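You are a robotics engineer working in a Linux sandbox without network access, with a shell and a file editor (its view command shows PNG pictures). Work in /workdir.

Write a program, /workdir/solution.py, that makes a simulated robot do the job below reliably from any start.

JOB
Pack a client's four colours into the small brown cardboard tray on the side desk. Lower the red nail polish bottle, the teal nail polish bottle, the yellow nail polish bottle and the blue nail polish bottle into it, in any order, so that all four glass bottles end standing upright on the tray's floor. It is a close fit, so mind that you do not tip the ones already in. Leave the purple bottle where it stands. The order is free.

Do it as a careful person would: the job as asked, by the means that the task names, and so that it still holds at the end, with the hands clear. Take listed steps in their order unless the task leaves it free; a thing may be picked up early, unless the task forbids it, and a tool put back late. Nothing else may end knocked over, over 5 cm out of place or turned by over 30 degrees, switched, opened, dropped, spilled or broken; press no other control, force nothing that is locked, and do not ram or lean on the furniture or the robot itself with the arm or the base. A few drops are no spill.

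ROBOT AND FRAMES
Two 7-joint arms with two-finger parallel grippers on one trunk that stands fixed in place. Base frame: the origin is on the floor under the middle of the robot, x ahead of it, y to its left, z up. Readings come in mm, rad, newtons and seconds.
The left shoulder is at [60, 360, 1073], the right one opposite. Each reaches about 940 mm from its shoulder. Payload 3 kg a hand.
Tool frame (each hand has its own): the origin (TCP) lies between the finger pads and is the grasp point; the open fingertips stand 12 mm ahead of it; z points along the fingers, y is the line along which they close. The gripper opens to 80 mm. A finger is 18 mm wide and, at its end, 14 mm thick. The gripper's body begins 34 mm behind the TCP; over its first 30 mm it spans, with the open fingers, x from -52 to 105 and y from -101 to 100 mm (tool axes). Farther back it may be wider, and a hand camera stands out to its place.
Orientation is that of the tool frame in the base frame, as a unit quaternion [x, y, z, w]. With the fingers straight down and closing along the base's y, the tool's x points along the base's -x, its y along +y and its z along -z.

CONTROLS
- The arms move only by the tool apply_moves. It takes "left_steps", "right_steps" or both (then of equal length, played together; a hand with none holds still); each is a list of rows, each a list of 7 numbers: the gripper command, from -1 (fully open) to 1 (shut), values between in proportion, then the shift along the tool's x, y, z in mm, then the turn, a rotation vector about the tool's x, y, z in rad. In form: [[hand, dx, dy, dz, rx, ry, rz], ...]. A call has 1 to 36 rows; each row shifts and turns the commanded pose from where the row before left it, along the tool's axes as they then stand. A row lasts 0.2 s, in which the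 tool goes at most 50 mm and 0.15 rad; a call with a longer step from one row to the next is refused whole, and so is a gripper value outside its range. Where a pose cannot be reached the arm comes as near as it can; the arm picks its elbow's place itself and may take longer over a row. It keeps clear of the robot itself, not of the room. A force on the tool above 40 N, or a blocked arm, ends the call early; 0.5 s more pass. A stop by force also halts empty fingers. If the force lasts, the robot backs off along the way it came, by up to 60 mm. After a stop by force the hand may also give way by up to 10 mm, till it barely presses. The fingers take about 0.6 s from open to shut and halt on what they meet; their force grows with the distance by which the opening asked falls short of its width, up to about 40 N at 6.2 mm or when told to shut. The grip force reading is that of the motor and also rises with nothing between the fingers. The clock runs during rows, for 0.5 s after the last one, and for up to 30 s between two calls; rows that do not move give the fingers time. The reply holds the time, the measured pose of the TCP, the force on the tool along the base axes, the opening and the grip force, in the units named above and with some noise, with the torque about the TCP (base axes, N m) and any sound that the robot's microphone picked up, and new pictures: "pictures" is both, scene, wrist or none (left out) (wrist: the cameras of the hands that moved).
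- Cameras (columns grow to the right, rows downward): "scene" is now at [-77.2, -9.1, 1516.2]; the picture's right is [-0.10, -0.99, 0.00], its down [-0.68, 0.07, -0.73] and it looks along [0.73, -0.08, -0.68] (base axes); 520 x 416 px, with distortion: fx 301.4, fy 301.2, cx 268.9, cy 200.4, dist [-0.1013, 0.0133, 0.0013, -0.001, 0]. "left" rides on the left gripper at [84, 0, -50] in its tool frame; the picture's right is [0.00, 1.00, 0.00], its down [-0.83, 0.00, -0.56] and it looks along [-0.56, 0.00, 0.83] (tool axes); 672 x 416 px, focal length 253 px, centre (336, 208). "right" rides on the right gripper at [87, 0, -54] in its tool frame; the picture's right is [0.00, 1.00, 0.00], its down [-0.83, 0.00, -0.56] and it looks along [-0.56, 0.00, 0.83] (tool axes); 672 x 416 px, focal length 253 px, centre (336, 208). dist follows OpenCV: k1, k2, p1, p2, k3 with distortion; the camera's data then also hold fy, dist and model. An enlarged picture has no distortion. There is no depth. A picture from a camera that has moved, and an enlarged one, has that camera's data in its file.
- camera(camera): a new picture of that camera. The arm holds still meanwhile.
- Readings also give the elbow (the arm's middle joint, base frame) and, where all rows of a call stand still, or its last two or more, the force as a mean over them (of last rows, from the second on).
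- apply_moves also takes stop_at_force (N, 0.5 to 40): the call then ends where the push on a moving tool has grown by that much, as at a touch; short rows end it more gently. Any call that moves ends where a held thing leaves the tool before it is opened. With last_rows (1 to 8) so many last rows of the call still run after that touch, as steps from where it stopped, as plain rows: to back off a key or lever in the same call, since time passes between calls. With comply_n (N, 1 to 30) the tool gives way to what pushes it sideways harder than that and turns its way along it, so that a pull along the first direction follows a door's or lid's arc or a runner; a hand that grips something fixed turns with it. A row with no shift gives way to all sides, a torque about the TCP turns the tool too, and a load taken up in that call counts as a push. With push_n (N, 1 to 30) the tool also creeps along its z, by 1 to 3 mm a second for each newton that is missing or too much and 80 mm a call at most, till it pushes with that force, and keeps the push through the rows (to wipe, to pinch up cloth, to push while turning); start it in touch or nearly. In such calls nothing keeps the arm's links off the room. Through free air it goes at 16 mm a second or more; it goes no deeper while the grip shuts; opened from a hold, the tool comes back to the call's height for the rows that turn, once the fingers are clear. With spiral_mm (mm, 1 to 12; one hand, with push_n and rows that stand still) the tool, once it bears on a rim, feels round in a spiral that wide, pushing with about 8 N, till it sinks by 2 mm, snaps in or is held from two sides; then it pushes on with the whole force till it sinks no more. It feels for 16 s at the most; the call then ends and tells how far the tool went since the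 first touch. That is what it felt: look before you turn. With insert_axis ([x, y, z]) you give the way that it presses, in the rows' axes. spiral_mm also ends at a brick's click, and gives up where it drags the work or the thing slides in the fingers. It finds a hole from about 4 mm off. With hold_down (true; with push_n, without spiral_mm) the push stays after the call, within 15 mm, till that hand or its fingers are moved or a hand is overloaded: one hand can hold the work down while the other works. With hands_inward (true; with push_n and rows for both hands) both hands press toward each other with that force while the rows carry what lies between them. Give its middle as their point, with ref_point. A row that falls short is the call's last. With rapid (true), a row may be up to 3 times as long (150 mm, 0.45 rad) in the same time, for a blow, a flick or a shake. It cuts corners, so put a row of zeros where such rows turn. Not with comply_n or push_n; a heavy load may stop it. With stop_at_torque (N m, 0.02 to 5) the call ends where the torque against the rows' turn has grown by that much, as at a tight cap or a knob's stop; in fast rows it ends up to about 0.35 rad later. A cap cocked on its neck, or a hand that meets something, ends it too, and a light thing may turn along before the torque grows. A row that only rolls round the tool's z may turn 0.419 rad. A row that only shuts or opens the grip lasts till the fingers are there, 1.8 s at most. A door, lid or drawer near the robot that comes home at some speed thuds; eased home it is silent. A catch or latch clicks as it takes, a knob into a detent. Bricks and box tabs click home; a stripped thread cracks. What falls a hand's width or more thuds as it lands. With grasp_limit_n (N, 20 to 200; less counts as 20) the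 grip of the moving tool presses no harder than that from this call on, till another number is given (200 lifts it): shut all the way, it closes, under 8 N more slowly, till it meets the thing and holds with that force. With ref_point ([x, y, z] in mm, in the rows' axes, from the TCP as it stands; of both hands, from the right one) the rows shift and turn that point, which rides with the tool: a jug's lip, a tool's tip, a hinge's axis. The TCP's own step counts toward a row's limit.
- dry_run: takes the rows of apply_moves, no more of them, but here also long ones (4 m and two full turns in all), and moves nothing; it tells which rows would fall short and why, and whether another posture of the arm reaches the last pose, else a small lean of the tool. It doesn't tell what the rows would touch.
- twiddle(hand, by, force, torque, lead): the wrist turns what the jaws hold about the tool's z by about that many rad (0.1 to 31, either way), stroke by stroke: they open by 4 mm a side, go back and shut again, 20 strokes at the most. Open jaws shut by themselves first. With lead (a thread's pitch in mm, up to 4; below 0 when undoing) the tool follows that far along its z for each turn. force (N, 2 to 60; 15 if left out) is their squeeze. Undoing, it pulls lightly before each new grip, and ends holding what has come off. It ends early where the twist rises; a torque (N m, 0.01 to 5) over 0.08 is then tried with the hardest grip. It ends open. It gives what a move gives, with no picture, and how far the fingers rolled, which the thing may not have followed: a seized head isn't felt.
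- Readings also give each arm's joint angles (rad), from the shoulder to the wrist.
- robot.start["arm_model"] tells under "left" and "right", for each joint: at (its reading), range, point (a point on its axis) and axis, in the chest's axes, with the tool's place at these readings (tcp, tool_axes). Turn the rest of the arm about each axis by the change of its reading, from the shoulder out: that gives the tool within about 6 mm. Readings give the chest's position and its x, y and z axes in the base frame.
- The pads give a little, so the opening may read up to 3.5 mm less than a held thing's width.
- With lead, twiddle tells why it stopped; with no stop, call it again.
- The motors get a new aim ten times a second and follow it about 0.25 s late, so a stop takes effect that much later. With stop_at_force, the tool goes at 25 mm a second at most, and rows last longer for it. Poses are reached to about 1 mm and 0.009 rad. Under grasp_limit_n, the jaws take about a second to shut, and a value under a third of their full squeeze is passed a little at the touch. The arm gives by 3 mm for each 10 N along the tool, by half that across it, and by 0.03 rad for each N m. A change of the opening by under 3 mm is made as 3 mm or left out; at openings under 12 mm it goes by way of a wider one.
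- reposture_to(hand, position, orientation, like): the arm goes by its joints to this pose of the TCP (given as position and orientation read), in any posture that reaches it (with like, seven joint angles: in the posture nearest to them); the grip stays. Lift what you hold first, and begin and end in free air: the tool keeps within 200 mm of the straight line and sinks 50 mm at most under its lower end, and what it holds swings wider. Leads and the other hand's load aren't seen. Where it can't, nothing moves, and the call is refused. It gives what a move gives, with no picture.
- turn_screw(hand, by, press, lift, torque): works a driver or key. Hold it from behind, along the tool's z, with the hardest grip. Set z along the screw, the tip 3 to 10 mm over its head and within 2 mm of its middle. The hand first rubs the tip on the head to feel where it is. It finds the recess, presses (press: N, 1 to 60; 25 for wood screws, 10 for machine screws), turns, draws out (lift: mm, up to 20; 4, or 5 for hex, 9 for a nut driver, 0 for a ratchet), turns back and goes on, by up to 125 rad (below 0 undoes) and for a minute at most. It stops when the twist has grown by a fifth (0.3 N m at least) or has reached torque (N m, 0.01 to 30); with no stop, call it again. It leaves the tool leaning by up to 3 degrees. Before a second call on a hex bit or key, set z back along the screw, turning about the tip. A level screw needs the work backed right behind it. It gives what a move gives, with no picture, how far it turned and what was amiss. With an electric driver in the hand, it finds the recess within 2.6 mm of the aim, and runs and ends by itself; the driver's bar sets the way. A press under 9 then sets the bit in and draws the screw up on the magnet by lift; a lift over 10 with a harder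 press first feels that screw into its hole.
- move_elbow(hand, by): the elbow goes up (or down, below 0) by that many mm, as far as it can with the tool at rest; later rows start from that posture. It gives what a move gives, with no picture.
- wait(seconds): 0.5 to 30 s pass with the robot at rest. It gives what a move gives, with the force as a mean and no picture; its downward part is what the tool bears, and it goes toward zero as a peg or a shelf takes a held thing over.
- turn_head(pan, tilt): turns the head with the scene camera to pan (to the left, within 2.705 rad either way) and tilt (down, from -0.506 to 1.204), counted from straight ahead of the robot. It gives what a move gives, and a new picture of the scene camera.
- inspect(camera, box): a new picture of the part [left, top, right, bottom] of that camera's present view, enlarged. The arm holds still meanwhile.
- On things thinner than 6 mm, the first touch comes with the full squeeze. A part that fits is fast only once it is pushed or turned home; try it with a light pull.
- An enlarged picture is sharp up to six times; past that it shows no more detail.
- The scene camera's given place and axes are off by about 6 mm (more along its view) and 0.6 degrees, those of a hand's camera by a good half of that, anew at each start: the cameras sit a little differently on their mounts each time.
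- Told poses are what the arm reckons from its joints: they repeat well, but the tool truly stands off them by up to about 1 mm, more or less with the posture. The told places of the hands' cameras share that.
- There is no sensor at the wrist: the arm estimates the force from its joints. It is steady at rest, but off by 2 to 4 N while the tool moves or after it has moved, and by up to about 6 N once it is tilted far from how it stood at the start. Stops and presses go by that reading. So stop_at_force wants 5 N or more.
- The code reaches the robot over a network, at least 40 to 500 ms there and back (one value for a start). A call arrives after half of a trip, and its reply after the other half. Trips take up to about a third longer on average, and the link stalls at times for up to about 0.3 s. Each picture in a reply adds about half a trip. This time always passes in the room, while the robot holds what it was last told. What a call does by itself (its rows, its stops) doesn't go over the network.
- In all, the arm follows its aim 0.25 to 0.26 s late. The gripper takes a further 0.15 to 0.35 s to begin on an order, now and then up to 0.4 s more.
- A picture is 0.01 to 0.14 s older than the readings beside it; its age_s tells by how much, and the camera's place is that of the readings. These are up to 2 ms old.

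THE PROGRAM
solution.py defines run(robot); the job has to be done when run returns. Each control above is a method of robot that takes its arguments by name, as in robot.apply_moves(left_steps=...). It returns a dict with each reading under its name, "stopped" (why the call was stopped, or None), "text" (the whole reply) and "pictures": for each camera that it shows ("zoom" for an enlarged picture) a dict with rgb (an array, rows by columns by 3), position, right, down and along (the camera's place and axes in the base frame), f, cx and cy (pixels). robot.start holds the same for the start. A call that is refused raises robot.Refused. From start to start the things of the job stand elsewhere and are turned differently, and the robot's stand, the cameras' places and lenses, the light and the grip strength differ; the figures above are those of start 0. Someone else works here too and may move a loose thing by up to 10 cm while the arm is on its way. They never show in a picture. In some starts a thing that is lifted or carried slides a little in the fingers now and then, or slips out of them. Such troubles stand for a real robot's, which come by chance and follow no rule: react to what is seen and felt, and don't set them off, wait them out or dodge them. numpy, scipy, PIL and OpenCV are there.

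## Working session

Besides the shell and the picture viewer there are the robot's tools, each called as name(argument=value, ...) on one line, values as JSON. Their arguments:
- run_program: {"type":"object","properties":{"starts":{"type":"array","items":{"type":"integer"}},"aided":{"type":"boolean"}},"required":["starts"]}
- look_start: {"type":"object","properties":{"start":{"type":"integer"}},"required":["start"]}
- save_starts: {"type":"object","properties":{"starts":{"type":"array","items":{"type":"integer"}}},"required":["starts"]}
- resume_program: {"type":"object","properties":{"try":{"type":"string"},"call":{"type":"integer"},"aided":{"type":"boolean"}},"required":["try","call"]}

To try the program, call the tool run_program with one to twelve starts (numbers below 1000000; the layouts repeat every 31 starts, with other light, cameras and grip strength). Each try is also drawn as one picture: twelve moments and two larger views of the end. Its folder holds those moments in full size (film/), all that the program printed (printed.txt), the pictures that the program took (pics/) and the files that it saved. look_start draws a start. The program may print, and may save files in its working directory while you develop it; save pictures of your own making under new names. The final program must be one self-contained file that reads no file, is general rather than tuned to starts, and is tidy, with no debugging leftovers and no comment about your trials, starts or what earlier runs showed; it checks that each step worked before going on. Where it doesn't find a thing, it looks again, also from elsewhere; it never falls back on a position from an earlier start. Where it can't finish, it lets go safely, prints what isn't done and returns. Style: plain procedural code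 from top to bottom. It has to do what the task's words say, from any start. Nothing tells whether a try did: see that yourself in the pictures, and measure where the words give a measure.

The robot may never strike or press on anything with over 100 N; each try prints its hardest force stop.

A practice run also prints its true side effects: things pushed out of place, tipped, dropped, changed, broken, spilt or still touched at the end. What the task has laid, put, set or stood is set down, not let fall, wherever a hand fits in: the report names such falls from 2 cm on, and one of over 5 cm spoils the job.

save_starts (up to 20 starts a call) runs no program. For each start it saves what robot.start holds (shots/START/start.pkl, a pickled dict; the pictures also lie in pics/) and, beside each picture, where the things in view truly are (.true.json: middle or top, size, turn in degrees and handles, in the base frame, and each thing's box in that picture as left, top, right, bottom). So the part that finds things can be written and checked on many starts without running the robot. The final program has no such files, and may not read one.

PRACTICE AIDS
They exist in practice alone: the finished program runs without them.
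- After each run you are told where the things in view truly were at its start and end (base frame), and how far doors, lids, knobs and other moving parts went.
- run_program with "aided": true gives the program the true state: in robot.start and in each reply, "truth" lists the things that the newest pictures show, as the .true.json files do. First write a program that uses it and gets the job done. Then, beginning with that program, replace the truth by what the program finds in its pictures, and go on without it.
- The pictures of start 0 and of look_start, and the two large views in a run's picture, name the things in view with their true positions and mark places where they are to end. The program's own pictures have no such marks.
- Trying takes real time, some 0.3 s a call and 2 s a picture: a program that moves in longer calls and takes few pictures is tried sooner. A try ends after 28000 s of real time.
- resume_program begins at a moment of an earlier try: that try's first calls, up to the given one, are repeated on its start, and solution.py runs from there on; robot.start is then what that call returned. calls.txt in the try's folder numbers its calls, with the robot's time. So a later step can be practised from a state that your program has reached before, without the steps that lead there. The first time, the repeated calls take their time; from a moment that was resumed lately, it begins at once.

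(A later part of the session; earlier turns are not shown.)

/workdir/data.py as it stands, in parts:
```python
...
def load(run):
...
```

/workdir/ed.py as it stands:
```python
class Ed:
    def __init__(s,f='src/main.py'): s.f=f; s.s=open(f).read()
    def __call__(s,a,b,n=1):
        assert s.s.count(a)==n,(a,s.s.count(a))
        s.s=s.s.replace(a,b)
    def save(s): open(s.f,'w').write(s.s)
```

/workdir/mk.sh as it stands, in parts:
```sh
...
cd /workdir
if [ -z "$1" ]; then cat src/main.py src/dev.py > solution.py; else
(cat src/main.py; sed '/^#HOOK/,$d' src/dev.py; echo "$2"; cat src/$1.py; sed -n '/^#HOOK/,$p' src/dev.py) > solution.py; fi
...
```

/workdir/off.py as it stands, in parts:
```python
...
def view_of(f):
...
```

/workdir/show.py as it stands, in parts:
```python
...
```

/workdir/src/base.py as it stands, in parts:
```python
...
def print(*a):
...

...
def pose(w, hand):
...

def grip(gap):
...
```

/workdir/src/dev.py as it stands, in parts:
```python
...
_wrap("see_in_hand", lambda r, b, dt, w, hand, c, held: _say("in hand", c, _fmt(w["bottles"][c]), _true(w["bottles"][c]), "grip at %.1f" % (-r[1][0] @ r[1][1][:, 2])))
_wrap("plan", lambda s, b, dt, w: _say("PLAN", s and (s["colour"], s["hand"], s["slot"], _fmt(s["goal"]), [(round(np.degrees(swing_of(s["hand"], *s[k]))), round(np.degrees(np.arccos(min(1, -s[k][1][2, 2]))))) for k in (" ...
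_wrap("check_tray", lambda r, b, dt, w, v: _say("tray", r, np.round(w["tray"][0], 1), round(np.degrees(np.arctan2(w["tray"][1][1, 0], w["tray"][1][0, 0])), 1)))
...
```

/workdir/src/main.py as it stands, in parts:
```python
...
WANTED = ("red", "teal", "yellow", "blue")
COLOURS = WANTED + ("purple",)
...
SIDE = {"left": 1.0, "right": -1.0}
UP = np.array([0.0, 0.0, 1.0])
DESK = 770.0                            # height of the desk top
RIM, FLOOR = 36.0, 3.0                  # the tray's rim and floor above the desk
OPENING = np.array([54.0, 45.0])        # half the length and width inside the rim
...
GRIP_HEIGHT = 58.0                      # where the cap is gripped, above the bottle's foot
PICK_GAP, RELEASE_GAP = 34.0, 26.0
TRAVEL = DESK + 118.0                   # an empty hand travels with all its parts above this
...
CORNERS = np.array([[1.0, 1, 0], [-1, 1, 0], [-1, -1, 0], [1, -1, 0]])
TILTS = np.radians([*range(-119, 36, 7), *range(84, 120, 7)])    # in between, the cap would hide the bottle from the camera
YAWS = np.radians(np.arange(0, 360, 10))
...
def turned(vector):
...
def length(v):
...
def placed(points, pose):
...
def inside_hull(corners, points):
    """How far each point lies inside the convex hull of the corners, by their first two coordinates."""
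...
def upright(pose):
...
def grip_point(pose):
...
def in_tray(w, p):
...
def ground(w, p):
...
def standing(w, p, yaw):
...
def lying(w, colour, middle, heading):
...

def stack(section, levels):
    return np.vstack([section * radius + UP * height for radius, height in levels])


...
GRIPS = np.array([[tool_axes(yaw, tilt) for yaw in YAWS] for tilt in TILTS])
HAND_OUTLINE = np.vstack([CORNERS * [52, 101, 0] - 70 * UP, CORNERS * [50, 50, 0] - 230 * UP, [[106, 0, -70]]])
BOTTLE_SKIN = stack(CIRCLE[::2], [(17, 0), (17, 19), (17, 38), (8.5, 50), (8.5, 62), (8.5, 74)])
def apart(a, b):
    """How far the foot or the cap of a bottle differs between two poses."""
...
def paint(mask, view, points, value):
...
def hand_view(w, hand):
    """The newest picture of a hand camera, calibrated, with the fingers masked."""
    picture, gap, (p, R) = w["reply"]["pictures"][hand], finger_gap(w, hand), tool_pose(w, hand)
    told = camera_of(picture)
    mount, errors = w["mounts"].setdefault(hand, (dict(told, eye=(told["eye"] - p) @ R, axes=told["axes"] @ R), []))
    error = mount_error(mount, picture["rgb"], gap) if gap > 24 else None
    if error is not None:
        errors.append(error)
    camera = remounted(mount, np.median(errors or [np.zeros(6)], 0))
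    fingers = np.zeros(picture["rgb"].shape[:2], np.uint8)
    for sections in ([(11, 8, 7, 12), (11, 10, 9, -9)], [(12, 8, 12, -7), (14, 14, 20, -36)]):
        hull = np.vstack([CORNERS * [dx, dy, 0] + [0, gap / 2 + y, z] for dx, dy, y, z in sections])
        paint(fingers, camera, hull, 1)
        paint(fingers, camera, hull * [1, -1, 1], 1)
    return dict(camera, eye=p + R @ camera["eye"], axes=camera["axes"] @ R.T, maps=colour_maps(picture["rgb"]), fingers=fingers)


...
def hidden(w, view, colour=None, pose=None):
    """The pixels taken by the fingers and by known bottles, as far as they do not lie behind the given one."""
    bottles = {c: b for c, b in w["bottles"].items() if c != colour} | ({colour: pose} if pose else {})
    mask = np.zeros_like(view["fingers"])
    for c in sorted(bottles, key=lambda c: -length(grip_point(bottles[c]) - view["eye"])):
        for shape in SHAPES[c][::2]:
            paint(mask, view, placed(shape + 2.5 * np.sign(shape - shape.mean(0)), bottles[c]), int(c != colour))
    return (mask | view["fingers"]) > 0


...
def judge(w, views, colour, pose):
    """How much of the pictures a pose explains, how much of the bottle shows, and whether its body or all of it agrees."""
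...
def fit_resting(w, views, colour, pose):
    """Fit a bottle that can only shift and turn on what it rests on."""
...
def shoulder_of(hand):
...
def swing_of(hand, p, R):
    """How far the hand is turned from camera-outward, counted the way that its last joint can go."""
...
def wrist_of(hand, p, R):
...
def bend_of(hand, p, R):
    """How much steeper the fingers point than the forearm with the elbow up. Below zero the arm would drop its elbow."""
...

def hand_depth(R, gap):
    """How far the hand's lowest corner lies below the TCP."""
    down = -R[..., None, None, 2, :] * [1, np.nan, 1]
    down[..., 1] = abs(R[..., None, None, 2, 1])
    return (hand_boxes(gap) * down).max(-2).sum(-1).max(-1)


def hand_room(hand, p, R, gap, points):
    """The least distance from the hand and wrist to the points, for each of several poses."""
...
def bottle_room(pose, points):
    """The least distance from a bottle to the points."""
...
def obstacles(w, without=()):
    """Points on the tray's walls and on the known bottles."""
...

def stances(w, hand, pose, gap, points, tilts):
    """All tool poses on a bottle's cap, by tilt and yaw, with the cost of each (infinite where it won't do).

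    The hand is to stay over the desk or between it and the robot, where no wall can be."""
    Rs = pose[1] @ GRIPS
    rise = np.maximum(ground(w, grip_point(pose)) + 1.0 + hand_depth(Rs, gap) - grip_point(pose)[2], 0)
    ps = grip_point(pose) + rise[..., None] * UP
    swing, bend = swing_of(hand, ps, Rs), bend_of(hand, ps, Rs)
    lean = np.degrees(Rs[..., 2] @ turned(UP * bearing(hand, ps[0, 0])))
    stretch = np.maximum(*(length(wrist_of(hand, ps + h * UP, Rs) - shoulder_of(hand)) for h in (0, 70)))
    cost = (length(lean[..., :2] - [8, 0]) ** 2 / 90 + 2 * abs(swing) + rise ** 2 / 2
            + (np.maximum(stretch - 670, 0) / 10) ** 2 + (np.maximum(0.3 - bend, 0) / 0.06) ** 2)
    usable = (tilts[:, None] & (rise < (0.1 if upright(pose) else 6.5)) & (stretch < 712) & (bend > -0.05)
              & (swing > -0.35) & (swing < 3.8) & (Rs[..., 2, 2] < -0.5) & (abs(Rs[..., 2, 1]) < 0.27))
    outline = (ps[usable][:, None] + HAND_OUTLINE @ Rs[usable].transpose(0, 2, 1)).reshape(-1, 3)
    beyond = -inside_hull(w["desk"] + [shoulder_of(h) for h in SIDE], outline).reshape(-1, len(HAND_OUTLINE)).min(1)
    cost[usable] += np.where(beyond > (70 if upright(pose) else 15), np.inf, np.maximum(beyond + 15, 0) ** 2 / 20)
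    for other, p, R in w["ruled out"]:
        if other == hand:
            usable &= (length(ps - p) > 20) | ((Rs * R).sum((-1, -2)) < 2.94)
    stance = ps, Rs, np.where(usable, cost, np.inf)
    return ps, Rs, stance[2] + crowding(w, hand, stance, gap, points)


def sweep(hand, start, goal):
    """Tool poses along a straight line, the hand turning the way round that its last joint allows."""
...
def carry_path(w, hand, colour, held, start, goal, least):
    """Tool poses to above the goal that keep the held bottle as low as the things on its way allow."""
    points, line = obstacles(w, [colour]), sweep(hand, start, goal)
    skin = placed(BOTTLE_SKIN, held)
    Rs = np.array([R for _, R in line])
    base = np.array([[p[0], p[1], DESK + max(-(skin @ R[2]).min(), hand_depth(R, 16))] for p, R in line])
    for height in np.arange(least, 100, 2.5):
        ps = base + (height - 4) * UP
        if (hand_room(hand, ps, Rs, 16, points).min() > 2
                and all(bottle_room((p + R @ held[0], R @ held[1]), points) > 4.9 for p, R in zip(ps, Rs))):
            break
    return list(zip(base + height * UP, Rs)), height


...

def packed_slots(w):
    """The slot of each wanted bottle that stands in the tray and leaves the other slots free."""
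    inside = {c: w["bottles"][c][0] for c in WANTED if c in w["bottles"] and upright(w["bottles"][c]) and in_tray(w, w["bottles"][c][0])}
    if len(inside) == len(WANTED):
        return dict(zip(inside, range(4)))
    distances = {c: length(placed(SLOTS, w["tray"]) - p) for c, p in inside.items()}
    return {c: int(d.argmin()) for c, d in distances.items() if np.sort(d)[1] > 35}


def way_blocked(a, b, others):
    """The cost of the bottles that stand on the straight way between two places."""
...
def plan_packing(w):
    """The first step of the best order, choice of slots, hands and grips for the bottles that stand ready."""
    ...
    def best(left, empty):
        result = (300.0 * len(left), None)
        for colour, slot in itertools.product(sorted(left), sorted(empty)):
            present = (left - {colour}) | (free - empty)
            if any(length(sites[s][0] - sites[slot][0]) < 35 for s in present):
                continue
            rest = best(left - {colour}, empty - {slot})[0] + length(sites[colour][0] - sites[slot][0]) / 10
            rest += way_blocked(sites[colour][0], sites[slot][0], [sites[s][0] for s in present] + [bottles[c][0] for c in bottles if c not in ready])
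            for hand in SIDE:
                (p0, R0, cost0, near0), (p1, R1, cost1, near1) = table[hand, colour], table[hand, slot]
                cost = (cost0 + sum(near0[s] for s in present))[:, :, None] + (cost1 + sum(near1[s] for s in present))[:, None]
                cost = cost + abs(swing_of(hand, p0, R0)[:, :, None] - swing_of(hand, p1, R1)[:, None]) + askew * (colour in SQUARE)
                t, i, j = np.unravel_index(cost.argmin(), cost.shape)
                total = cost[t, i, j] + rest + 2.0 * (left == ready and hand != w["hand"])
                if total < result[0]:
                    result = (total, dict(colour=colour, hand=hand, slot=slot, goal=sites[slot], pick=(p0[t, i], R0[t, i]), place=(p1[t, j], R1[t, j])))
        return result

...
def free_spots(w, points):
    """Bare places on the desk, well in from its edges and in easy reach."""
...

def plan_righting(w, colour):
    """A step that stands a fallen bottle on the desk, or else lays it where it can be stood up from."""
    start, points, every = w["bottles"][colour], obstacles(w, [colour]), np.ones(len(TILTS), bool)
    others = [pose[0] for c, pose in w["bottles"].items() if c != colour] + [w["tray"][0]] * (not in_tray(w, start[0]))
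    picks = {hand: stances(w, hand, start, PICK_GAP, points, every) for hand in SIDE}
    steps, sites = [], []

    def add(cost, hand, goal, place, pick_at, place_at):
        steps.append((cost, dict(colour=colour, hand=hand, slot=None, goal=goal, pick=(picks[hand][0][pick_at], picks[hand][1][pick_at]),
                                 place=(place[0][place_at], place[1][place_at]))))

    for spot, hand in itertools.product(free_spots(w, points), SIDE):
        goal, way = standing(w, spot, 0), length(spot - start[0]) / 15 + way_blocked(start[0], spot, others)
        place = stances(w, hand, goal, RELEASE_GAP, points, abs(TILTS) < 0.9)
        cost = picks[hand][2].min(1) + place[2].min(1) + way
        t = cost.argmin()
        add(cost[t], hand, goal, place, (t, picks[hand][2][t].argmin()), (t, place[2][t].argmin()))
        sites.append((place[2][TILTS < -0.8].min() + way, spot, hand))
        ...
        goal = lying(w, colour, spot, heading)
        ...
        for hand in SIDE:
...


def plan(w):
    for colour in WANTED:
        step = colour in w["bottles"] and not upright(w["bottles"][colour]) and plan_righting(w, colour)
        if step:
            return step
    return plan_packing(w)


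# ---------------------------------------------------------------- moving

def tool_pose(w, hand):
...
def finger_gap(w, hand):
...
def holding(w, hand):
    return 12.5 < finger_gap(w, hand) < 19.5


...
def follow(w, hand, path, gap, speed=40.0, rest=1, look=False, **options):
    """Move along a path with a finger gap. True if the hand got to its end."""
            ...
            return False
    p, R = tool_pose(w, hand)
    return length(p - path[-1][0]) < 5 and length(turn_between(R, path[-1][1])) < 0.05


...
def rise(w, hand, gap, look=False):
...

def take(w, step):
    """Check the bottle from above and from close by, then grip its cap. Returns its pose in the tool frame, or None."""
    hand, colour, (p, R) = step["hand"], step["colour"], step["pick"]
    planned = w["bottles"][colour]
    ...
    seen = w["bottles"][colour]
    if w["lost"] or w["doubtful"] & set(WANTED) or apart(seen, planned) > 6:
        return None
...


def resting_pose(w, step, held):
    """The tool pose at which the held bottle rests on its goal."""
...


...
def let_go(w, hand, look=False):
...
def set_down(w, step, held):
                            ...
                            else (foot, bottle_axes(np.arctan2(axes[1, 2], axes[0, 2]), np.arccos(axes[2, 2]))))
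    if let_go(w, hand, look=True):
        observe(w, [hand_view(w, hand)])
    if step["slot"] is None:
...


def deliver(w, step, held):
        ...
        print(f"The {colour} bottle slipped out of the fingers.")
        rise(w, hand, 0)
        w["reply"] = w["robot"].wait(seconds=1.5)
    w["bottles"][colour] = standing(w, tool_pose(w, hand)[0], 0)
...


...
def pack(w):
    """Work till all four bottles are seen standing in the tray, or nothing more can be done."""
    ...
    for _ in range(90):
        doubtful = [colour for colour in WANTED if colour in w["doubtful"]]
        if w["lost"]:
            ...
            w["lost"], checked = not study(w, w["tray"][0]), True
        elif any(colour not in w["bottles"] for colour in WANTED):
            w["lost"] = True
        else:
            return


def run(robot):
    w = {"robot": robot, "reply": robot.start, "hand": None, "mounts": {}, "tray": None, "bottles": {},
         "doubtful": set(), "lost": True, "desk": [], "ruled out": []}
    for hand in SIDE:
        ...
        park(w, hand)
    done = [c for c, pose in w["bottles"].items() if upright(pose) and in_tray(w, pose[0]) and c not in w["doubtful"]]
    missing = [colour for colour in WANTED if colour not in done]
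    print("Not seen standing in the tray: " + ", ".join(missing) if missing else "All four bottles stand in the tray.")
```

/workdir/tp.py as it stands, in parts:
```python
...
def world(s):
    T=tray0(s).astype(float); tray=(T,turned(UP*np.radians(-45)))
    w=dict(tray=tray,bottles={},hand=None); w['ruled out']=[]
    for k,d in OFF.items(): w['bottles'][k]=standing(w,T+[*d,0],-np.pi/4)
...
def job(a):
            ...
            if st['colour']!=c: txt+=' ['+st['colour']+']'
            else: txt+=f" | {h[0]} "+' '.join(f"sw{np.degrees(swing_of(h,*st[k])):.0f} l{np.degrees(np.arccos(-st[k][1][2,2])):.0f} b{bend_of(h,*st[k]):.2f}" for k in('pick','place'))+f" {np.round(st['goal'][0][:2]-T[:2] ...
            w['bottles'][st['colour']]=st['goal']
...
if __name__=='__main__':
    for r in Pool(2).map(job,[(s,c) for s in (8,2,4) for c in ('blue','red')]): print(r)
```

View /workdir/v/a.png

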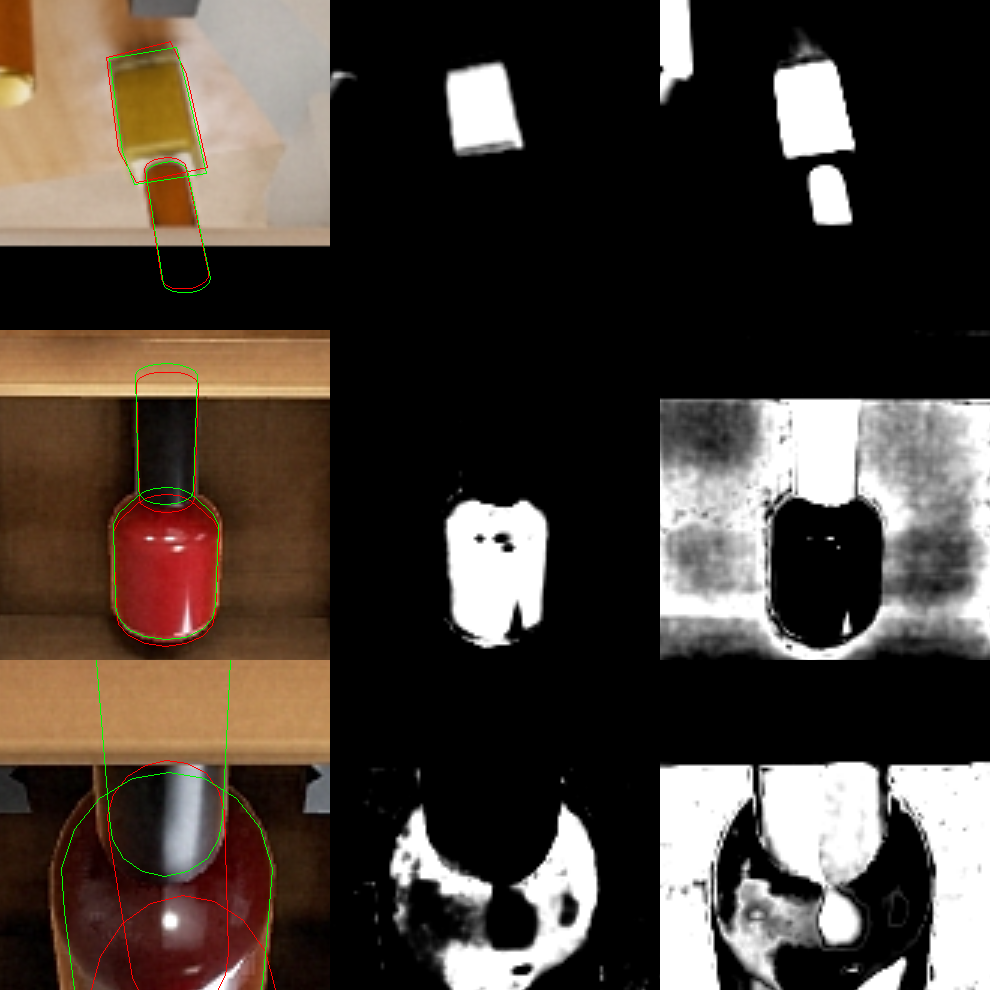

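```bash
cd /workdir; export OMP_NUM_THREADS=1; python - <<'E'
from ed import Ed
rep=Ed()
rep('''    fingers = np.zeros(picture["rgb"].shape[:2], np.uint8)
    for sections''','''    fingers = np.zeros(picture["rgb"].shape[:2], np.uint8)
    fingers[-16:] = 1
    for sections''')
rep('''with the fingers masked."""''','''with the gripper masked."""''')
rep('''    """The pixels taken by the fingers and by known bottles, as far as they do not lie behind the given one."""''',
'''    """The pixels taken by the gripper, by known bottles and by the tray's walls, as far as they lie before the given bottle."""''')
rep('''    return (mask | view["fingers"]) > 0
''','''    corners = CORNERS * [*(OPENING + 1), 0]
    for a, b in zip(corners, np.roll(corners, 1, 0)) if pose else ():
        eye, body = ((p - w["tray"][0]) @ w["tray"][1] - a for p in (view["eye"], pose[0] + 19 * pose[1][:, 2]))
        if (eye @ (a + b)) * (body @ (a + b)) < 0:
            paint(mask, view, placed(np.array([a, b, a + (RIM + 2) * UP, b + (RIM + 2) * UP]), w["tray"]), 1)
    return (mask | view["fingers"]) > 0
''')
rep('''def stack(section''','''def swung(pose, angle):
    """A lying bottle, swung round its cap."""
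    R = turned(UP * angle) @ pose[1]
    return grip_point(pose) - GRIP_HEIGHT * R[:, 2], R


def stack(section''')
rep('''def plan_righting(w, colour):
    """A step that stands a fallen bottle on the desk, or else lays it where it can be stood up from."""
    start, points, every = w["bottles"][colour], obstacles(w, [colour]), np.ones(len(TILTS), bool)
''','''def plan_righting(w, colour, twist):
    """A step that stands a fallen bottle on the desk, or else lays it where it can be stood up from.

    With a twist the fingers come down askew to the cap and swing the bottle round as they close."""
    start, points, gap = swung(w["bottles"][colour], twist), obstacles(w, [colour]), PICK_GAP + 20 * abs(twist)
    if twist and bottle_room(start, points) < 1:
        return None
    body = placed(BOTTLE_SKIN[:16], w["bottles"][colour])
''')
rep('''    picks = {hand: stances(w, hand, start, PICK_GAP, points, every) for hand in SIDE}
''','''    picks = {hand: stances(w, hand, start, gap, np.vstack([points, body]), np.ones(len(TILTS), bool)) for hand in SIDE}
    if not any(np.isfinite(cost).any() for _, _, cost in picks.values()):
        return None
''')
rep('''slot=None, goal=goal, pick=(picks[hand][0][pick_at], picks[hand][1][pick_at]),
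                                 place=(place[0][place_at], place[1][place_at]))))''','''slot=None, goal=goal, twist=twist, gap=gap,
                                 pick=(picks[hand][0][pick_at], picks[hand][1][pick_at]), place=(place[0][place_at], place[1][place_at]))))''')
rep('''result = (total, dict(colour=colour, hand=hand, slot=slot, goal=sites[slot], pick=''','''result = (total, dict(colour=colour, hand=hand, slot=slot, goal=sites[slot], twist=0.0, gap=PICK_GAP,
                                          pick=''')
rep('''    for colour in WANTED:
        step = colour in w["bottles"] and not upright(w["bottles"][colour]) and plan_righting(w, colour)
        if step:
            return step
''','''    fallen = [colour for colour in WANTED if colour in w["bottles"] and not upright(w["bottles"][colour])]
    for twist, colour in itertools.product((0.0, 0.3, -0.3, 0.6, -0.6), fallen):
        if step := plan_righting(w, colour, twist):
            return step
''')
s=rep.s; a=s.index('def take('); b=s.index('def resting_pose(')
t=s[a:b].replace('PICK_GAP','gap').replace('hand, colour, (p, R) = step["hand"], step["colour"], step["pick"]','hand, colour, gap, (p, R) = step["hand"], step["colour"], step["gap"], step["pick"]')
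t=t.replace('w["doubtful"] & set(WANTED)','colour in w["doubtful"]')
t=t.replace('''                p, R = tool_pose(w, hand)
                offset''','''                p, R = tool_pose(w, hand)
                w["bottles"][colour] = seen = swung(seen, step["twist"])
                offset''')
rep.s=s[:a]+t+s[b:]
rep('''        elif any(colour not in w["bottles"] for colour in WANTED):
            w["lost"] = True
''','''        elif len(packed_slots(w)) < len(WANTED):
            w["lost"], w["ruled out"] = True, []
''')
rep.save()
rep=Ed('src/dev.py')
rep('s["slot"], _fmt','s["slot"], s["twist"], _fmt')
rep.save()
rep=Ed('tp.py')
rep('''f" | {h[0]} "''','''f" | {h[0]} tw{st['twist']} "''')
rep('''for s in (8,2,4) for c in ('blue','red')''','''for s in (8,1) for c in ('red',)''')
rep.save()
E
python show.py 014_start18 yellow 10; python show.py 014_start19 red 23 25; python tp.py
```

```text
10 True 0.69 [0.97 0.68 0.99] 13.4 [0.7  0.76 0.99]
23 True 1 [0.93 0.93 0.97] 1.0 [0.91 0.94 0.97]
25 False 0.51 [0.49 0.76 0.63] 14.7 [0.49 0.95 0.96]
8 red 0  [teal] [yellow] [blue] NONE 0.6s
8 red 45  [teal] [yellow] [blue] NONE 0.6s
8 red 90  | r tw-0.3 sw131 l18 b0.97 sw66 l18 b0.94 [-144  230] | r tw0.0 sw67 l41 b0.62 sw124 l49 b0.36 [-160  240] 5.1s
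8 red 135  | l tw0.0 sw-17 l22 b0.90 sw24 l22 b0.34 [-61 280] | r tw0.0 sw35 l41 b0.25 sw133 l49 b0.39 [-80 280] 5.3s
8 red 180  | r tw0.3 sw7 l6 b1.09 sw35 l6 b1.09 [-61 280] | r tw0.0 sw35 l41 b0.25 sw133 l49 b0.39 [-80 280] 5.4s
8 red 225  | r tw0.0 sw157 l6 b1.10 sw215 l6 b1.09 [-61 280] | r tw0.0 sw35 l41 b0.25 sw133 l49 b0.39 [-80 280] 5.0s
8 red 270  [teal] | r tw0.6 sw77 l13 b1.00 sw180 l13 b1.22 [-104  210] | l tw0.0 sw61 l41 b0.50 sw128 l49 b0.26 [-120  200] 5.6s
8 red 315  [teal] [yellow] [blue] NONE 0.4s
1 red 0  [teal] [yellow] [blue] NONE 0.7s
1 red 45  | r tw0.0 sw159 l24 b0.77 sw68 l24 b1.00 [-144  230] | r tw0.0 sw70 l41 b0.67 sw127 l49 b0.28 [-160  240] 5.8s
1 red 90  | l tw0.0 sw114 l12 b0.97 sw200 l12 b0.92 [-21 280] | r tw0.0 sw36 l41 b0.34 sw144 l49 b0.30 [-40 280] 5.5s
1 red 135  | l tw0.0 sw-18 l16 b0.98 sw21 l16 b0.53 [-21 280] | r tw0.0 sw36 l41 b0.34 sw144 l49 b0.30 [-40 280] 5.5s
1 red 180  | r tw0.0 sw26 l1 b1.28 sw35 l1 b1.16 [-61 240] | r tw0.0 sw35 l41 b0.17 sw144 l49 b0.30 [-40 280] 5.5s
1 red 225  | l tw0.0 sw74 l10 b1.08 sw20 l10 b0.91 [-21 280] | r tw0.0 sw36 l41 b0.34 sw144 l49 b0.30 [-40 280] 5.4s
1 red 270  [teal] | l tw0.0 sw117 l24 b0.92 sw57 l24 b1.15 [-64 210] | l tw0.0 sw59 l41 b0.45 sw126 l49 b0.32 [-80 200] 6.6s
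1 red 315  | r tw0.0 sw68 l13 b1.07 sw184 l13 b1.00 [-184  170] | l tw0.0 sw67 l41 b0.47 sw122 l49 b0.31 [-160  160] 6.5s
```

```bash
cd /workdir; export OMP_NUM_THREADS=1; python - <<'E'
from ed import Ed
rep=Ed()
rep('[*range(-119, 36, 7), *range(84, 120, 7)]','[*range(-133, 36, 7), *range(84, 134, 7)]')
s=rep.s; a=s.index('    down = follow('); b=s.index('    rise(w, hand, gap)\n    w["ruled')
rep.s=s[:a]+'''    if (follow(w, hand, [(p + 45 * UP, R)], gap, 20, rest=0) and follow(w, hand, [(p, R)], gap, 5, look=True, stop_at_force=9)
            and still_there(w, hand_view(w, hand), colour)):
        follow(w, hand, [(p, R)], 0, rest=0)
        if holding(w, hand):
            p, R = tool_pose(w, hand)
            w["bottles"][colour] = seen = swung(seen, step["twist"])
            offset, axes = (grip_point(seen) - p) @ R * [1, 0, 1], R.T @ seen[1]
            return offset - GRIP_HEIGHT * axes[:, 2], axes
        follow(w, hand, [tool_pose(w, hand)], gap, rest=2)
'''+s[b:]
rep('''def see_in_hand(''','''def still_there(w, view, colour):
    """False if a picture shows that a bottle's body is not where it was."""
    known = w["bottles"][colour]
    verdict, fit = judge(w, [view], colour, known), fit_resting(w, [view], colour, known)
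    return verdict["shows"] < 0.6 or verdict["body"] or (fit["body"] and apart(fit["pose"], known) < 6)


def see_in_hand(''')
rep.save()
E
python tp.py; cat > ev7.py <<'E'
from off import *
from multiprocessing import Pool
def job(p):
    out=[]; rng=np.random.default_rng(1)
    for f in pickle.load(open(p,'rb')):
        w=f['w']; h=f['hand']; p,R=tool_pose(w,h)
        c=min(COLOURS,key=lambda c:length(grip_point(w['bottles'][c])-p)); b=w['bottles'][c]
        if length(grip_point(b)-p)>9 or finger_gap(w,h)<30: continue
        v=view_of(f)
        for d in (2,6,10,15,30):
            a=rng.uniform(0,7); w2=dict(w,bottles=dict(w['bottles'])); w2['bottles'][c]=(b[0]+d*np.array([np.cos(a),np.sin(a),0]),b[1])
            out.append((d,bool(still_there(w2,v,c)),f['run'],f['n'],c,judge(w2,[v],c,w2['bottles'][c])['shows']))
    return out
if __name__=='__main__':
    R=sum(Pool(2).map(job,sorted(glob.glob('v/F_01[2-9]*.pkl'))),[])
    for d in (2,6,10,15,30): a=[r[1] for r in R if r[0]==d]; print(d,len(a),sum(a),sum(r[5]<.6 for r in R if r[0]==d))
    print([r for r in R if r[0]==2 and not r[1]])
E
python ev7.py
```

```text
8 red 0  [teal] [yellow] [blue] NONE 0.7s
8 red 45  [teal] [yellow] [blue] NONE 0.7s
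8 red 90  | r tw-0.3 sw131 l18 b0.97 sw66 l18 b0.94 [-144  230] | r tw0.0 sw67 l41 b0.62 sw124 l49 b0.36 [-160  240] 4.9s
8 red 135  | l tw0.0 sw-17 l22 b0.90 sw24 l22 b0.34 [-61 280] | r tw0.0 sw35 l41 b0.25 sw133 l49 b0.39 [-80 280] 5.8s
8 red 180  | r tw0.3 sw7 l6 b1.09 sw35 l6 b1.09 [-61 280] | r tw0.0 sw35 l41 b0.25 sw133 l49 b0.39 [-80 280] 5.8s
8 red 225  | r tw0.0 sw157 l6 b1.10 sw215 l6 b1.09 [-61 280] | r tw0.0 sw35 l41 b0.25 sw133 l49 b0.39 [-80 280] 5.6s
8 red 270  [teal] | r tw0.6 sw77 l13 b1.00 sw180 l13 b1.22 [-104  210] | l tw0.0 sw61 l41 b0.50 sw128 l49 b0.26 [-120  200] 7.6s
8 red 315  [teal] [yellow] [blue] NONE 0.6s
1 red 0  [teal] [yellow] [blue] NONE 0.8s
1 red 45  | r tw0.0 sw159 l24 b0.77 sw68 l24 b1.00 [-144  230] | r tw0.0 sw70 l41 b0.67 sw127 l49 b0.28 [-160  240] 6.0s
1 red 90  | l tw0.0 sw114 l12 b0.97 sw200 l12 b0.92 [-21 280] | r tw0.0 sw36 l41 b0.34 sw144 l49 b0.30 [-40 280] 5.7s
1 red 135  | l tw0.0 sw-18 l16 b0.98 sw21 l16 b0.53 [-21 280] | r tw0.0 sw36 l41 b0.34 sw144 l49 b0.30 [-40 280] 5.5s
1 red 180  | r tw0.0 sw26 l1 b1.28 sw35 l1 b1.16 [-61 240] | r tw0.0 sw35 l41 b0.17 sw144 l49 b0.30 [-40 280] 5.9s
1 red 225  | l tw0.0 sw74 l10 b1.08 sw20 l10 b0.91 [-21 280] | r tw0.0 sw36 l41 b0.34 sw144 l49 b0.30 [-40 280] 5.3s
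1 red 270  [teal] | l tw0.0 sw117 l24 b0.92 sw57 l24 b1.15 [-64 210] | l tw0.0 sw59 l41 b0.45 sw126 l49 b0.32 [-80 200] 6.7s
1 red 315  | r tw0.0 sw68 l13 b1.07 sw184 l13 b1.00 [-184  170] | l tw0.0 sw67 l41 b0.47 sw122 l49 b0.31 [-160  160] 4.8s
2 67 67 0
6 67 63 0
10 67 29 1
15 67 10 1
30 67 42 42
[]
```

```bash
cd /workdir; export OMP_NUM_THREADS=1; cat > t.py <<'E'
from tp import *
w=world(8); T=w['tray'][0]; print(T, np.round(np.array(w['desk'])[:-9,:2]).astype(int).tolist())
for hd in (0,45,315):
    pose=lying(w,'red',w['bottles']['red'][0]+(T-w['bottles']['red'][0])*.1,np.radians(hd))
    for hand in SIDE:
        Rs=pose[1]@GRIPS; rise=np.maximum(DESK+1+hand_depth(Rs,34)-grip_point(pose)[2],0); ps=grip_point(pose)+rise[...,None]*UP
        swing,bend=swing_of(hand,ps,Rs),bend_of(hand,ps,Rs)
        stretch=np.maximum(*(length(wrist_of(hand,ps+h*UP,Rs)-shoulder_of(hand)) for h in (0,70)))
        ok=(rise<6.5)&(swing>-.35)&(swing<3.8)&(Rs[...,2,2]<-.5)&(abs(Rs[...,2,1])<.27)
        idx=sorted(zip(*np.nonzero(ok)),key=lambda i:stretch[i])[:3]
        for i in idx:
            o=ps[i]+HAND_OUTLINE@Rs[i].T; beyond=-inside_hull(w['desk']+[shoulder_of(h) for h in SIDE],o).min()
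            print(hd,hand,grip_point(pose).round(),round(np.degrees(TILTS[i[0]])),round(np.degrees(YAWS[i[1]])),'stretch %.0f bend %.2f swing %.2f rise %.1f beyond %.0f'%(stretch[i],bend[i],swing[i],rise[i],beyond))
E
python t.py
```

```text
[ 827. -190.  770.] [[1187, 170], [591, 170], [555, 138], [539, 122], [519, 98], [515, 90], [511, 74], [483, -58], [467, -134], [467, -162], [599, -294], [699, -390], [779, -430], [803, -430], [811, -426], [1075, -170], [1099, -146], [1187, -54]]
0 left [866. -37. 785.] 133 0 stretch 726 bend 0.64 swing 0.46 rise 0.9 beyond -160
0 left [866. -37. 785.] 126 0 stretch 733 bend 0.78 swing 0.46 rise 1.0 beyond -158
0 left [866. -37. 785.] -119 170 stretch 734 bend 0.84 swing 3.64 rise 6.0 beyond -143
0 right [866. -37. 785.] 133 0 stretch 695 bend 0.36 swing 0.38 rise 0.9 beyond -160
0 right [866. -37. 785.] 126 0 stretch 702 bend 0.54 swing 0.38 rise 1.0 beyond -158
0 right [866. -37. 785.] -119 190 stretch 703 bend 0.63 swing 3.57 rise 6.0 beyond -152
45 left [855.  -9. 785.] 119 350 stretch 742 bend 1.10 swing 1.27 rise 6.0 beyond -156
45 left [855.  -9. 785.] 112 350 stretch 744 bend 1.14 swing 1.25 rise 5.7 beyond -148
45 left [855.  -9. 785.] 105 350 stretch 748 bend 1.18 swing 1.24 rise 5.1 beyond -140
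45 right [855.  -9. 785.] -119 170 stretch 703 bend 0.63 swing 2.73 rise 6.0 beyond -156
45 right [855.  -9. 785.] -119 180 stretch 712 bend 0.76 swing 2.77 rise 1.4 beyond -164
45 right [855.  -9. 785.] -112 170 stretch 716 bend 0.87 swing 2.74 rise 5.7 beyond -148
315 left [855. -65. 785.] 133 0 stretch 725 bend 0.58 swing -0.29 rise 0.9 beyond -134
315 left [855. -65. 785.] 126 0 stretch 731 bend 0.74 swing -0.29 rise 1.0 beyond -144
315 left [855. -65. 785.] -119 190 stretch 735 bend 0.83 swing 2.80 rise 6.0 beyond -165
315 right [855. -65. 785.] 119 10 stretch 709 bend 0.89 swing 1.19 rise 6.0 beyond -165
315 right [855. -65. 785.] 112 10 stretch 712 bend 0.97 swing 1.18 rise 5.7 beyond -158
315 right [855. -65. 785.] 105 10 stretch 718 bend 1.08 swing 1.16 rise 5.1 beyond -146
```

```bash
cd /workdir; export OMP_NUM_THREADS=1; python - <<'E'
import pickle,glob,collections
S=collections.defaultdict(list)
for p in glob.glob('runs/01[234]*/log.pkl'):
    for n,k,r in pickle.load(open(p,'rb')):
        for h in ('left','right'):
            if h+'_finger_gap' in r: S[round(r[h+'_finger_gap']/4)*4].append(r[h+'_gripper_force'])
for k in sorted(S): print(k,len(S[k]),min(S[k]),max(S[k]))
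E
grep -n "GRIP_HEIGHT\|grip_point\|RELEASE_GAP\|PICK_GAP\|holding(" src/main.py | cut -c1-150
```

```text
0 6 26.9 31.8
16 116 28.1 41.5
24 29 0.0 0.2
28 26 0.0 0.2
32 98 0.0 0.2
36 69 0.0 0.2
60 594 0.0 0.3
68 48 0.0 0.2
72 118 0.0 0.2
25:GRIP_HEIGHT = 58.0                      # where the cap is gripped, above the bottle's foot
26:PICK_GAP, RELEASE_GAP = 34.0, 26.0
76:def grip_point(pose):
77:    return pose[0] + GRIP_HEIGHT * pose[1][:, 2]
100:    return grip_point(pose) - GRIP_HEIGHT * R[:, 2], R
124:    return max(length(a[0] - b[0]), length(grip_point(a) - grip_point(b)))
249:    for c in sorted(bottles, key=lambda c: -length(grip_point(bottles[c]) - view["eye"])):
390:    pivot, (p, R) = grip_point(pose), pose
570:    rise = np.maximum(ground(w, grip_point(pose)) + 1.0 + hand_depth(Rs, gap) - grip_point(pose)[2], 0)
571:    ps = grip_point(pose) + rise[..., None] * UP
654:        gap = PICK_GAP if site in ready else RELEASE_GAP
676:                    result = (total, dict(colour=colour, hand=hand, slot=slot, goal=sites[slot], twist=0.0, gap=PICK_GAP,
694:    start, points, gap = swung(w["bottles"][colour], twist), obstacles(w, [colour]), PICK_GAP + 20 * abs(twist)
710:        place = stances(w, hand, goal, RELEASE_GAP, points, abs(TILTS) < 0.9)
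717:        onward += stances(w, second, goal, PICK_GAP, points, abs(TILTS + 0.85) < 0.05)[2].min()
720:                place = stances(w, hand, goal, PICK_GAP, points, np.isfinite(picks[hand][2]).any(1))
745:def holding(w, hand):
812:    above, options = (point * [1, 1, 0] + (DESK + height - GRIP_HEIGHT) * UP, np.eye(3)), []
882:    p = p + grip_point(seen) - grip_point(planned)
886:        if holding(w, hand):
889:            offset, axes = (grip_point(seen) - p) @ R * [1, 0, 1], R.T @ seen[1]
890:            return offset - GRIP_HEIGHT * axes[:, 2], axes
928:    follow(w, hand, [tool_pose(w, hand)], RELEASE_GAP, rest=2)
929:    return rise(w, hand, RELEASE_GAP, look)
937:    if holding(w, hand) and above > 6:
941:    if not holding(w, hand) or above > 6:
963:            if step is back or not holding(w, hand):
968:        if not holding(w, hand):
976:        if not arrived or w["lost"] or attempt > 5 or -held[0] @ held[1][:, 2] > GRIP_HEIGHT + 16:
979:    if holding(w, hand):
1046:        if holding(w, hand):
```

```bash
cd /workdir; export OMP_NUM_THREADS=1; python - <<'E'
from ed import Ed
rep=Ed()
rep('''GRIP_HEIGHT = 58.0                      # where the cap is gripped, above the bottle's foot
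PICK_GAP, RELEASE_GAP = 34.0, 26.0
''','''CAP, BODY = 58.0, 20.0                  # the two heights above its foot at which a bottle is gripped
WIDTH = {CAP: 16.0, BODY: 31.0}
PICK_PLAY, RELEASE_PLAY = 18.0, 10.0    # how much wider than the bottle the fingers open
HOLDS = [(height, twist) for twist in (0.0, 0.3, -0.3, 0.6, -0.6) for height in (CAP, BODY)]
''')
rep('''def grip_point(pose):
    return pose[0] + GRIP_HEIGHT * pose[1][:, 2]''','''def grip_point(pose, height=CAP):
    return pose[0] + height * pose[1][:, 2]''')
rep('''def swung(pose, angle):
    """A lying bottle, swung round its cap."""
    R = turned(UP * angle) @ pose[1]
    return grip_point(pose) - GRIP_HEIGHT * R[:, 2], R''','''def swung(pose, height, angle):
    """A bottle, swung round the place where it is gripped."""
    R = turned(UP * angle) @ pose[1]
    return grip_point(pose, height) - height * R[:, 2], R''')
rep('''def stances(w, hand, pose, gap, points, tilts):
    """All tool poses on a bottle's cap,''','''def stances(w, hand, pose, gap, points, tilts, height=CAP):
    """All tool poses on a bottle,''')
rep('''    Rs = pose[1] @ GRIPS
    rise = np.maximum(ground(w, grip_point(pose)) + 1.0 + hand_depth(Rs, gap) - grip_point(pose)[2], 0)
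    ps = grip_point(pose) + rise[..., None] * UP
''','''    grip, Rs = grip_point(pose, height), pose[1] @ GRIPS
    rise = np.maximum(ground(w, grip) + 1.0 + hand_depth(Rs, gap) - grip[2], 0)
    ps = grip + rise[..., None] * UP
''')
rep('(0.1 if upright(pose) else 6.5)','(0.1 if upright(pose) else 4 + WIDTH[height] / 6)')
rep('''    points, line = obstacles(w, [colour]), sweep(hand, start, goal)
''','''    points, line, gap = obstacles(w, [colour]), sweep(hand, start, goal), finger_gap(w, hand)
''')
rep('hand_depth(R, 16)','hand_depth(R, gap)')
rep('hand_room(hand, ps, Rs, 16, points)','hand_room(hand, ps, Rs, gap, points)')
rep('''def packed_slots(w):
    """The slot of each wanted bottle that stands in the tray and leaves the other slots free."""
    inside = {c: w["bottles"][c][0] for c in WANTED if c in w["bottles"] and upright(w["bottles"][c]) and in_tray(w, w["bottles"][c][0])}
''','''def standing_in_tray(w):
    return [c for c, pose in w["bottles"].items() if c in WANTED and upright(pose) and in_tray(w, pose[0])]


def packed_slots(w):
    """The slot of each bottle that was set down in the tray and leaves the other slots free."""
    inside = {c: w["bottles"][c][0] for c in standing_in_tray(w) if c not in w["slipped"]}
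''')
rep('gap = PICK_GAP if site in ready else RELEASE_GAP','gap = WIDTH[CAP] + (PICK_PLAY if site in ready else RELEASE_PLAY)')
rep('twist=0.0, gap=PICK_GAP,','hold=HOLDS[0],')
s=rep.s; a=s.index('def plan_righting('); b=s.index('# ---------------------------------------------------------------- moving')
rep.s=s[:a]+'''def pick_gap(height, twist):
    return WIDTH[height] + PICK_PLAY + 20 * abs(twist)


def plan_standing(w, colour, hold):
    """A step that stands a bottle on the desk, or else lays it where it can be stood up from.

    With a twist the fingers come down askew to a lying bottle and swing it round as they close."""
    (height, twist), gap, points = hold, pick_gap(*hold), obstacles(w, [colour])
    start, itself = swung(w["bottles"][colour], *hold), placed(BOTTLE_SKIN[BOTTLE_SKIN[:, 2] != 38], w["bottles"][colour])
    picks = {hand: stances(w, hand, start, gap, np.vstack([points, itself]), np.ones(len(TILTS), bool), height) for hand in SIDE}
    if not any(np.isfinite(cost).any() for _, _, cost in picks.values()) or (twist and bottle_room(start, points) < 1):
        return None
    others = [pose[0] for c, pose in w["bottles"].items() if c != colour] + [w["tray"][0]] * (not in_tray(w, start[0]))
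    steps, sites = [], []

    def add(cost, hand, goal, place, pick_at, place_at):
        steps.append((cost, dict(colour=colour, hand=hand, slot=None, goal=goal, hold=hold,
                                 pick=(picks[hand][0][pick_at], picks[hand][1][pick_at]), place=(place[0][place_at], place[1][place_at]))))

    for spot, hand in itertools.product(free_spots(w, points), SIDE):
        goal, way = standing(w, spot, 0), length(spot - start[0]) / 15 + way_blocked(start[0], spot, others)
        place = stances(w, hand, goal, WIDTH[CAP] + RELEASE_PLAY, points, abs(TILTS) < 0.9)
        cost = picks[hand][2].min(1) + place[2].min(1) + way
        t = cost.argmin()
        if height == CAP:
            add(cost[t], hand, goal, place, (t, picks[hand][2][t].argmin()), (t, place[2][t].argmin()))
        sites.append((place[2][TILTS < -0.8].min() + way, spot, hand))
    for (stand, spot, second), heading in itertools.product(sorted(sites, key=lambda site: site[0])[:16], np.arange(12) * np.pi / 6):
        goal = lying(w, colour, spot, heading)
        onward = stand + stances(w, second, goal, pick_gap(CAP, 0), points, abs(TILTS + 0.85) < 0.05)[2].min()
        for hand in SIDE:
            if np.isfinite(onward + picks[hand][2].min()) and bottle_room(goal, points) > 15 and not upright(start):
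                place = stances(w, hand, goal, gap, points, np.isfinite(picks[hand][2]).any(1), height)
                cost = 30 + picks[hand][2] + place[2] + onward
                at = np.unravel_index(cost.argmin(), cost.shape)
                add(cost[at], hand, goal, place, at, at)
    return min((item for item in steps if np.isfinite(item[0])), key=lambda item: item[0], default=(0, None))[1]


def plan(w):
    """The next step: stand up a fallen bottle, else take out a packed one that is in the way of that, else pack."""
    fallen = [colour for colour in WANTED if colour in w["bottles"] and not upright(w["bottles"][colour])]
    for hold, colour in itertools.product(HOLDS, fallen):
        if step := plan_standing(w, colour, hold):
            return step
    inside = standing_in_tray(w)
    emptied = dict(w, bottles={c: pose for c, pose in w["bottles"].items() if c not in inside})
    for colour in fallen:
        if inside and any(plan_standing(emptied, colour, hold) for hold in HOLDS):
            for other in sorted(inside, key=lambda c: length(w["bottles"][c][0] - grip_point(w["bottles"][colour]))):
                if step := plan_standing(w, other, HOLDS[0]):
                    return step
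    return plan_packing(w)


'''+s[b:]
rep('''    return 12.5 < finger_gap(w, hand) < 19.5''','''    return finger_gap(w, hand) > 10 and w["reply"][hand + "_gripper_force"] > 8''')
rep('(DESK + height - GRIP_HEIGHT)','(DESK + height - CAP)')
rep('''then grip its cap.''','''then grip it.''')
rep('''    hand, colour, gap, (p, R) = step["hand"], step["colour"], step["gap"], step["pick"]
    planned = w["bottles"][colour]
''','''    hand, colour, (height, twist), (p, R) = step["hand"], step["colour"], step["hold"], step["pick"]
    planned, gap = w["bottles"][colour], pick_gap(height, twist)
''')
rep('p + grip_point(seen) - grip_point(planned)','p + grip_point(seen, height) - grip_point(planned, height)')
rep('''        if holding(w, hand):
            p, R = tool_pose(w, hand)
            w["bottles"][colour] = seen = swung(seen, step["twist"])
            offset, axes = (grip_point(seen) - p) @ R * [1, 0, 1], R.T @ seen[1]
            return offset - GRIP_HEIGHT * axes[:, 2], axes''','''        if holding(w, hand) and 0.7 < finger_gap(w, hand) / WIDTH[height] < 1.2:
            p, R = tool_pose(w, hand)
            w["bottles"][colour] = seen = swung(seen, height, twist)
            offset, axes = (grip_point(seen, height) - p) @ R * [1, 0, 1], R.T @ seen[1]
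            return offset - height * axes[:, 2], axes''')
rep('''    follow(w, hand, [tool_pose(w, hand)], RELEASE_GAP, rest=2)
    return rise(w, hand, RELEASE_GAP, look)''','''    gap = finger_gap(w, hand) + RELEASE_PLAY
    follow(w, hand, [tool_pose(w, hand)], gap, rest=2)
    return rise(w, hand, gap, look)''')
rep('> GRIP_HEIGHT + 16','> CAP + 16')
rep('''    if let_go(w, hand, look=True):
''','''    w["slipped"].discard(colour)
    if let_go(w, hand, look=True):
''')
rep('''        rise(w, hand, 0)
''','''        w["slipped"].add(colour)
        rise(w, hand, 0)
''')
rep('''elif len(packed_slots(w)) < len(WANTED):''','''elif len(standing_in_tray(w)) < len(WANTED):''')
rep('''"doubtful": set(), "lost"''','''"doubtful": set(), "slipped": set(), "lost"''')
rep('''    done = [c for c, pose in w["bottles"].items() if upright(pose) and in_tray(w, pose[0]) and c not in w["doubtful"]]
    missing = [colour for colour in WANTED if colour not in done]
''','''    missing = [colour for colour in WANTED if colour not in standing_in_tray(w) or colour in w["doubtful"]]
''')
rep.save()
rep=Ed('src/dev.py'); rep('s["twist"]','s["hold"]'); rep.save()
rep=Ed('tp.py'); rep("tw{st['twist']}","{st['hold']}"); rep("hand=None)","hand=None,slipped=set())"); rep.save()
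E
python tp.py
```

```text
8 red 0  | r (20.0, 0.0) sw203 l15 b1.00 sw64 l15 b1.26 [-144  230] | r (58.0, 0.0) sw67 l41 b0.62 sw124 l49 b0.36 [-160  240] 4.9s
8 red 45  | r (20.0, 0.0) sw158 l15 b1.00 sw64 l15 b1.26 [-144  230] | r (58.0, 0.0) sw67 l41 b0.62 sw124 l49 b0.36 [-160  240] 4.9s
8 red 90  | r (58.0, -0.3) sw131 l18 b0.97 sw66 l18 b0.94 [-144  230] | r (58.0, 0.0) sw67 l41 b0.62 sw124 l49 b0.36 [-160  240] 5.5s
8 red 135  | l (58.0, 0.0) sw-17 l22 b0.90 sw24 l22 b0.34 [-61 280] | r (58.0, 0.0) sw35 l41 b0.25 sw133 l49 b0.39 [-80 280] 5.4s
8 red 180  | r (20.0, 0.0) sw23 l20 b0.83 sw33 l20 b0.84 [-61 280] | r (58.0, 0.0) sw35 l41 b0.25 sw133 l49 b0.39 [-80 280] 5.4s
8 red 225  | r (58.0, 0.0) sw157 l6 b1.10 sw215 l6 b1.09 [-61 280] | r (58.0, 0.0) sw35 l41 b0.25 sw133 l49 b0.39 [-80 280] 5.0s
8 red 270  | r (20.0, -0.3) sw129 l12 b1.09 sw183 l12 b0.76 [-184  210] | l (58.0, 0.0) sw65 l41 b0.44 sw122 l49 b0.29 [-200  200] 4.4s
8 red 315  | l (20.0, 0.0) sw-14 l37 b0.58 sw179 l37 b1.80 [-184  270] | r (58.0, 0.0) sw71 l41 b0.71 sw127 l49 b0.35 [-160  280] 4.9s
1 red 0  | r (20.0, 0.0) sw205 l15 b0.94 sw67 l15 b1.22 [-144  230] | r (58.0, 0.0) sw70 l41 b0.67 sw127 l49 b0.28 [-160  240] 5.1s
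1 red 45  | r (58.0, 0.0) sw159 l24 b0.77 sw68 l24 b1.00 [-144  230] | r (58.0, 0.0) sw70 l41 b0.67 sw127 l49 b0.28 [-160  240] 5.5s
1 red 90  | l (58.0, 0.0) sw114 l12 b0.97 sw200 l12 b0.92 [-21 280] | r (58.0, 0.0) sw36 l41 b0.34 sw144 l49 b0.30 [-40 280] 5.7s
1 red 135  | l (58.0, 0.0) sw-18 l16 b0.98 sw21 l16 b0.53 [-21 280] | r (58.0, 0.0) sw36 l41 b0.34 sw144 l49 b0.30 [-40 280] 5.5s
1 red 180  | r (58.0, 0.0) sw26 l1 b1.28 sw35 l1 b1.16 [-61 240] | r (58.0, 0.0) sw35 l41 b0.17 sw144 l49 b0.30 [-40 280] 5.7s
1 red 225  | l (58.0, 0.0) sw74 l10 b1.08 sw20 l10 b0.91 [-21 280] | r (58.0, 0.0) sw36 l41 b0.34 sw144 l49 b0.30 [-40 280] 4.6s
1 red 270  | l (20.0, 0.0) sw115 l24 b0.84 sw18 l24 b1.54 [-61 280] | r (58.0, 0.0) sw37 l41 b0.26 sw144 l49 b0.30 [-40 280] 5.6s
1 red 315  | r (58.0, 0.0) sw68 l13 b1.07 sw184 l13 b1.00 [-184  170] | l (58.0, 0.0) sw67 l41 b0.47 sw122 l49 b0.31 [-160  160] 5.0s
```

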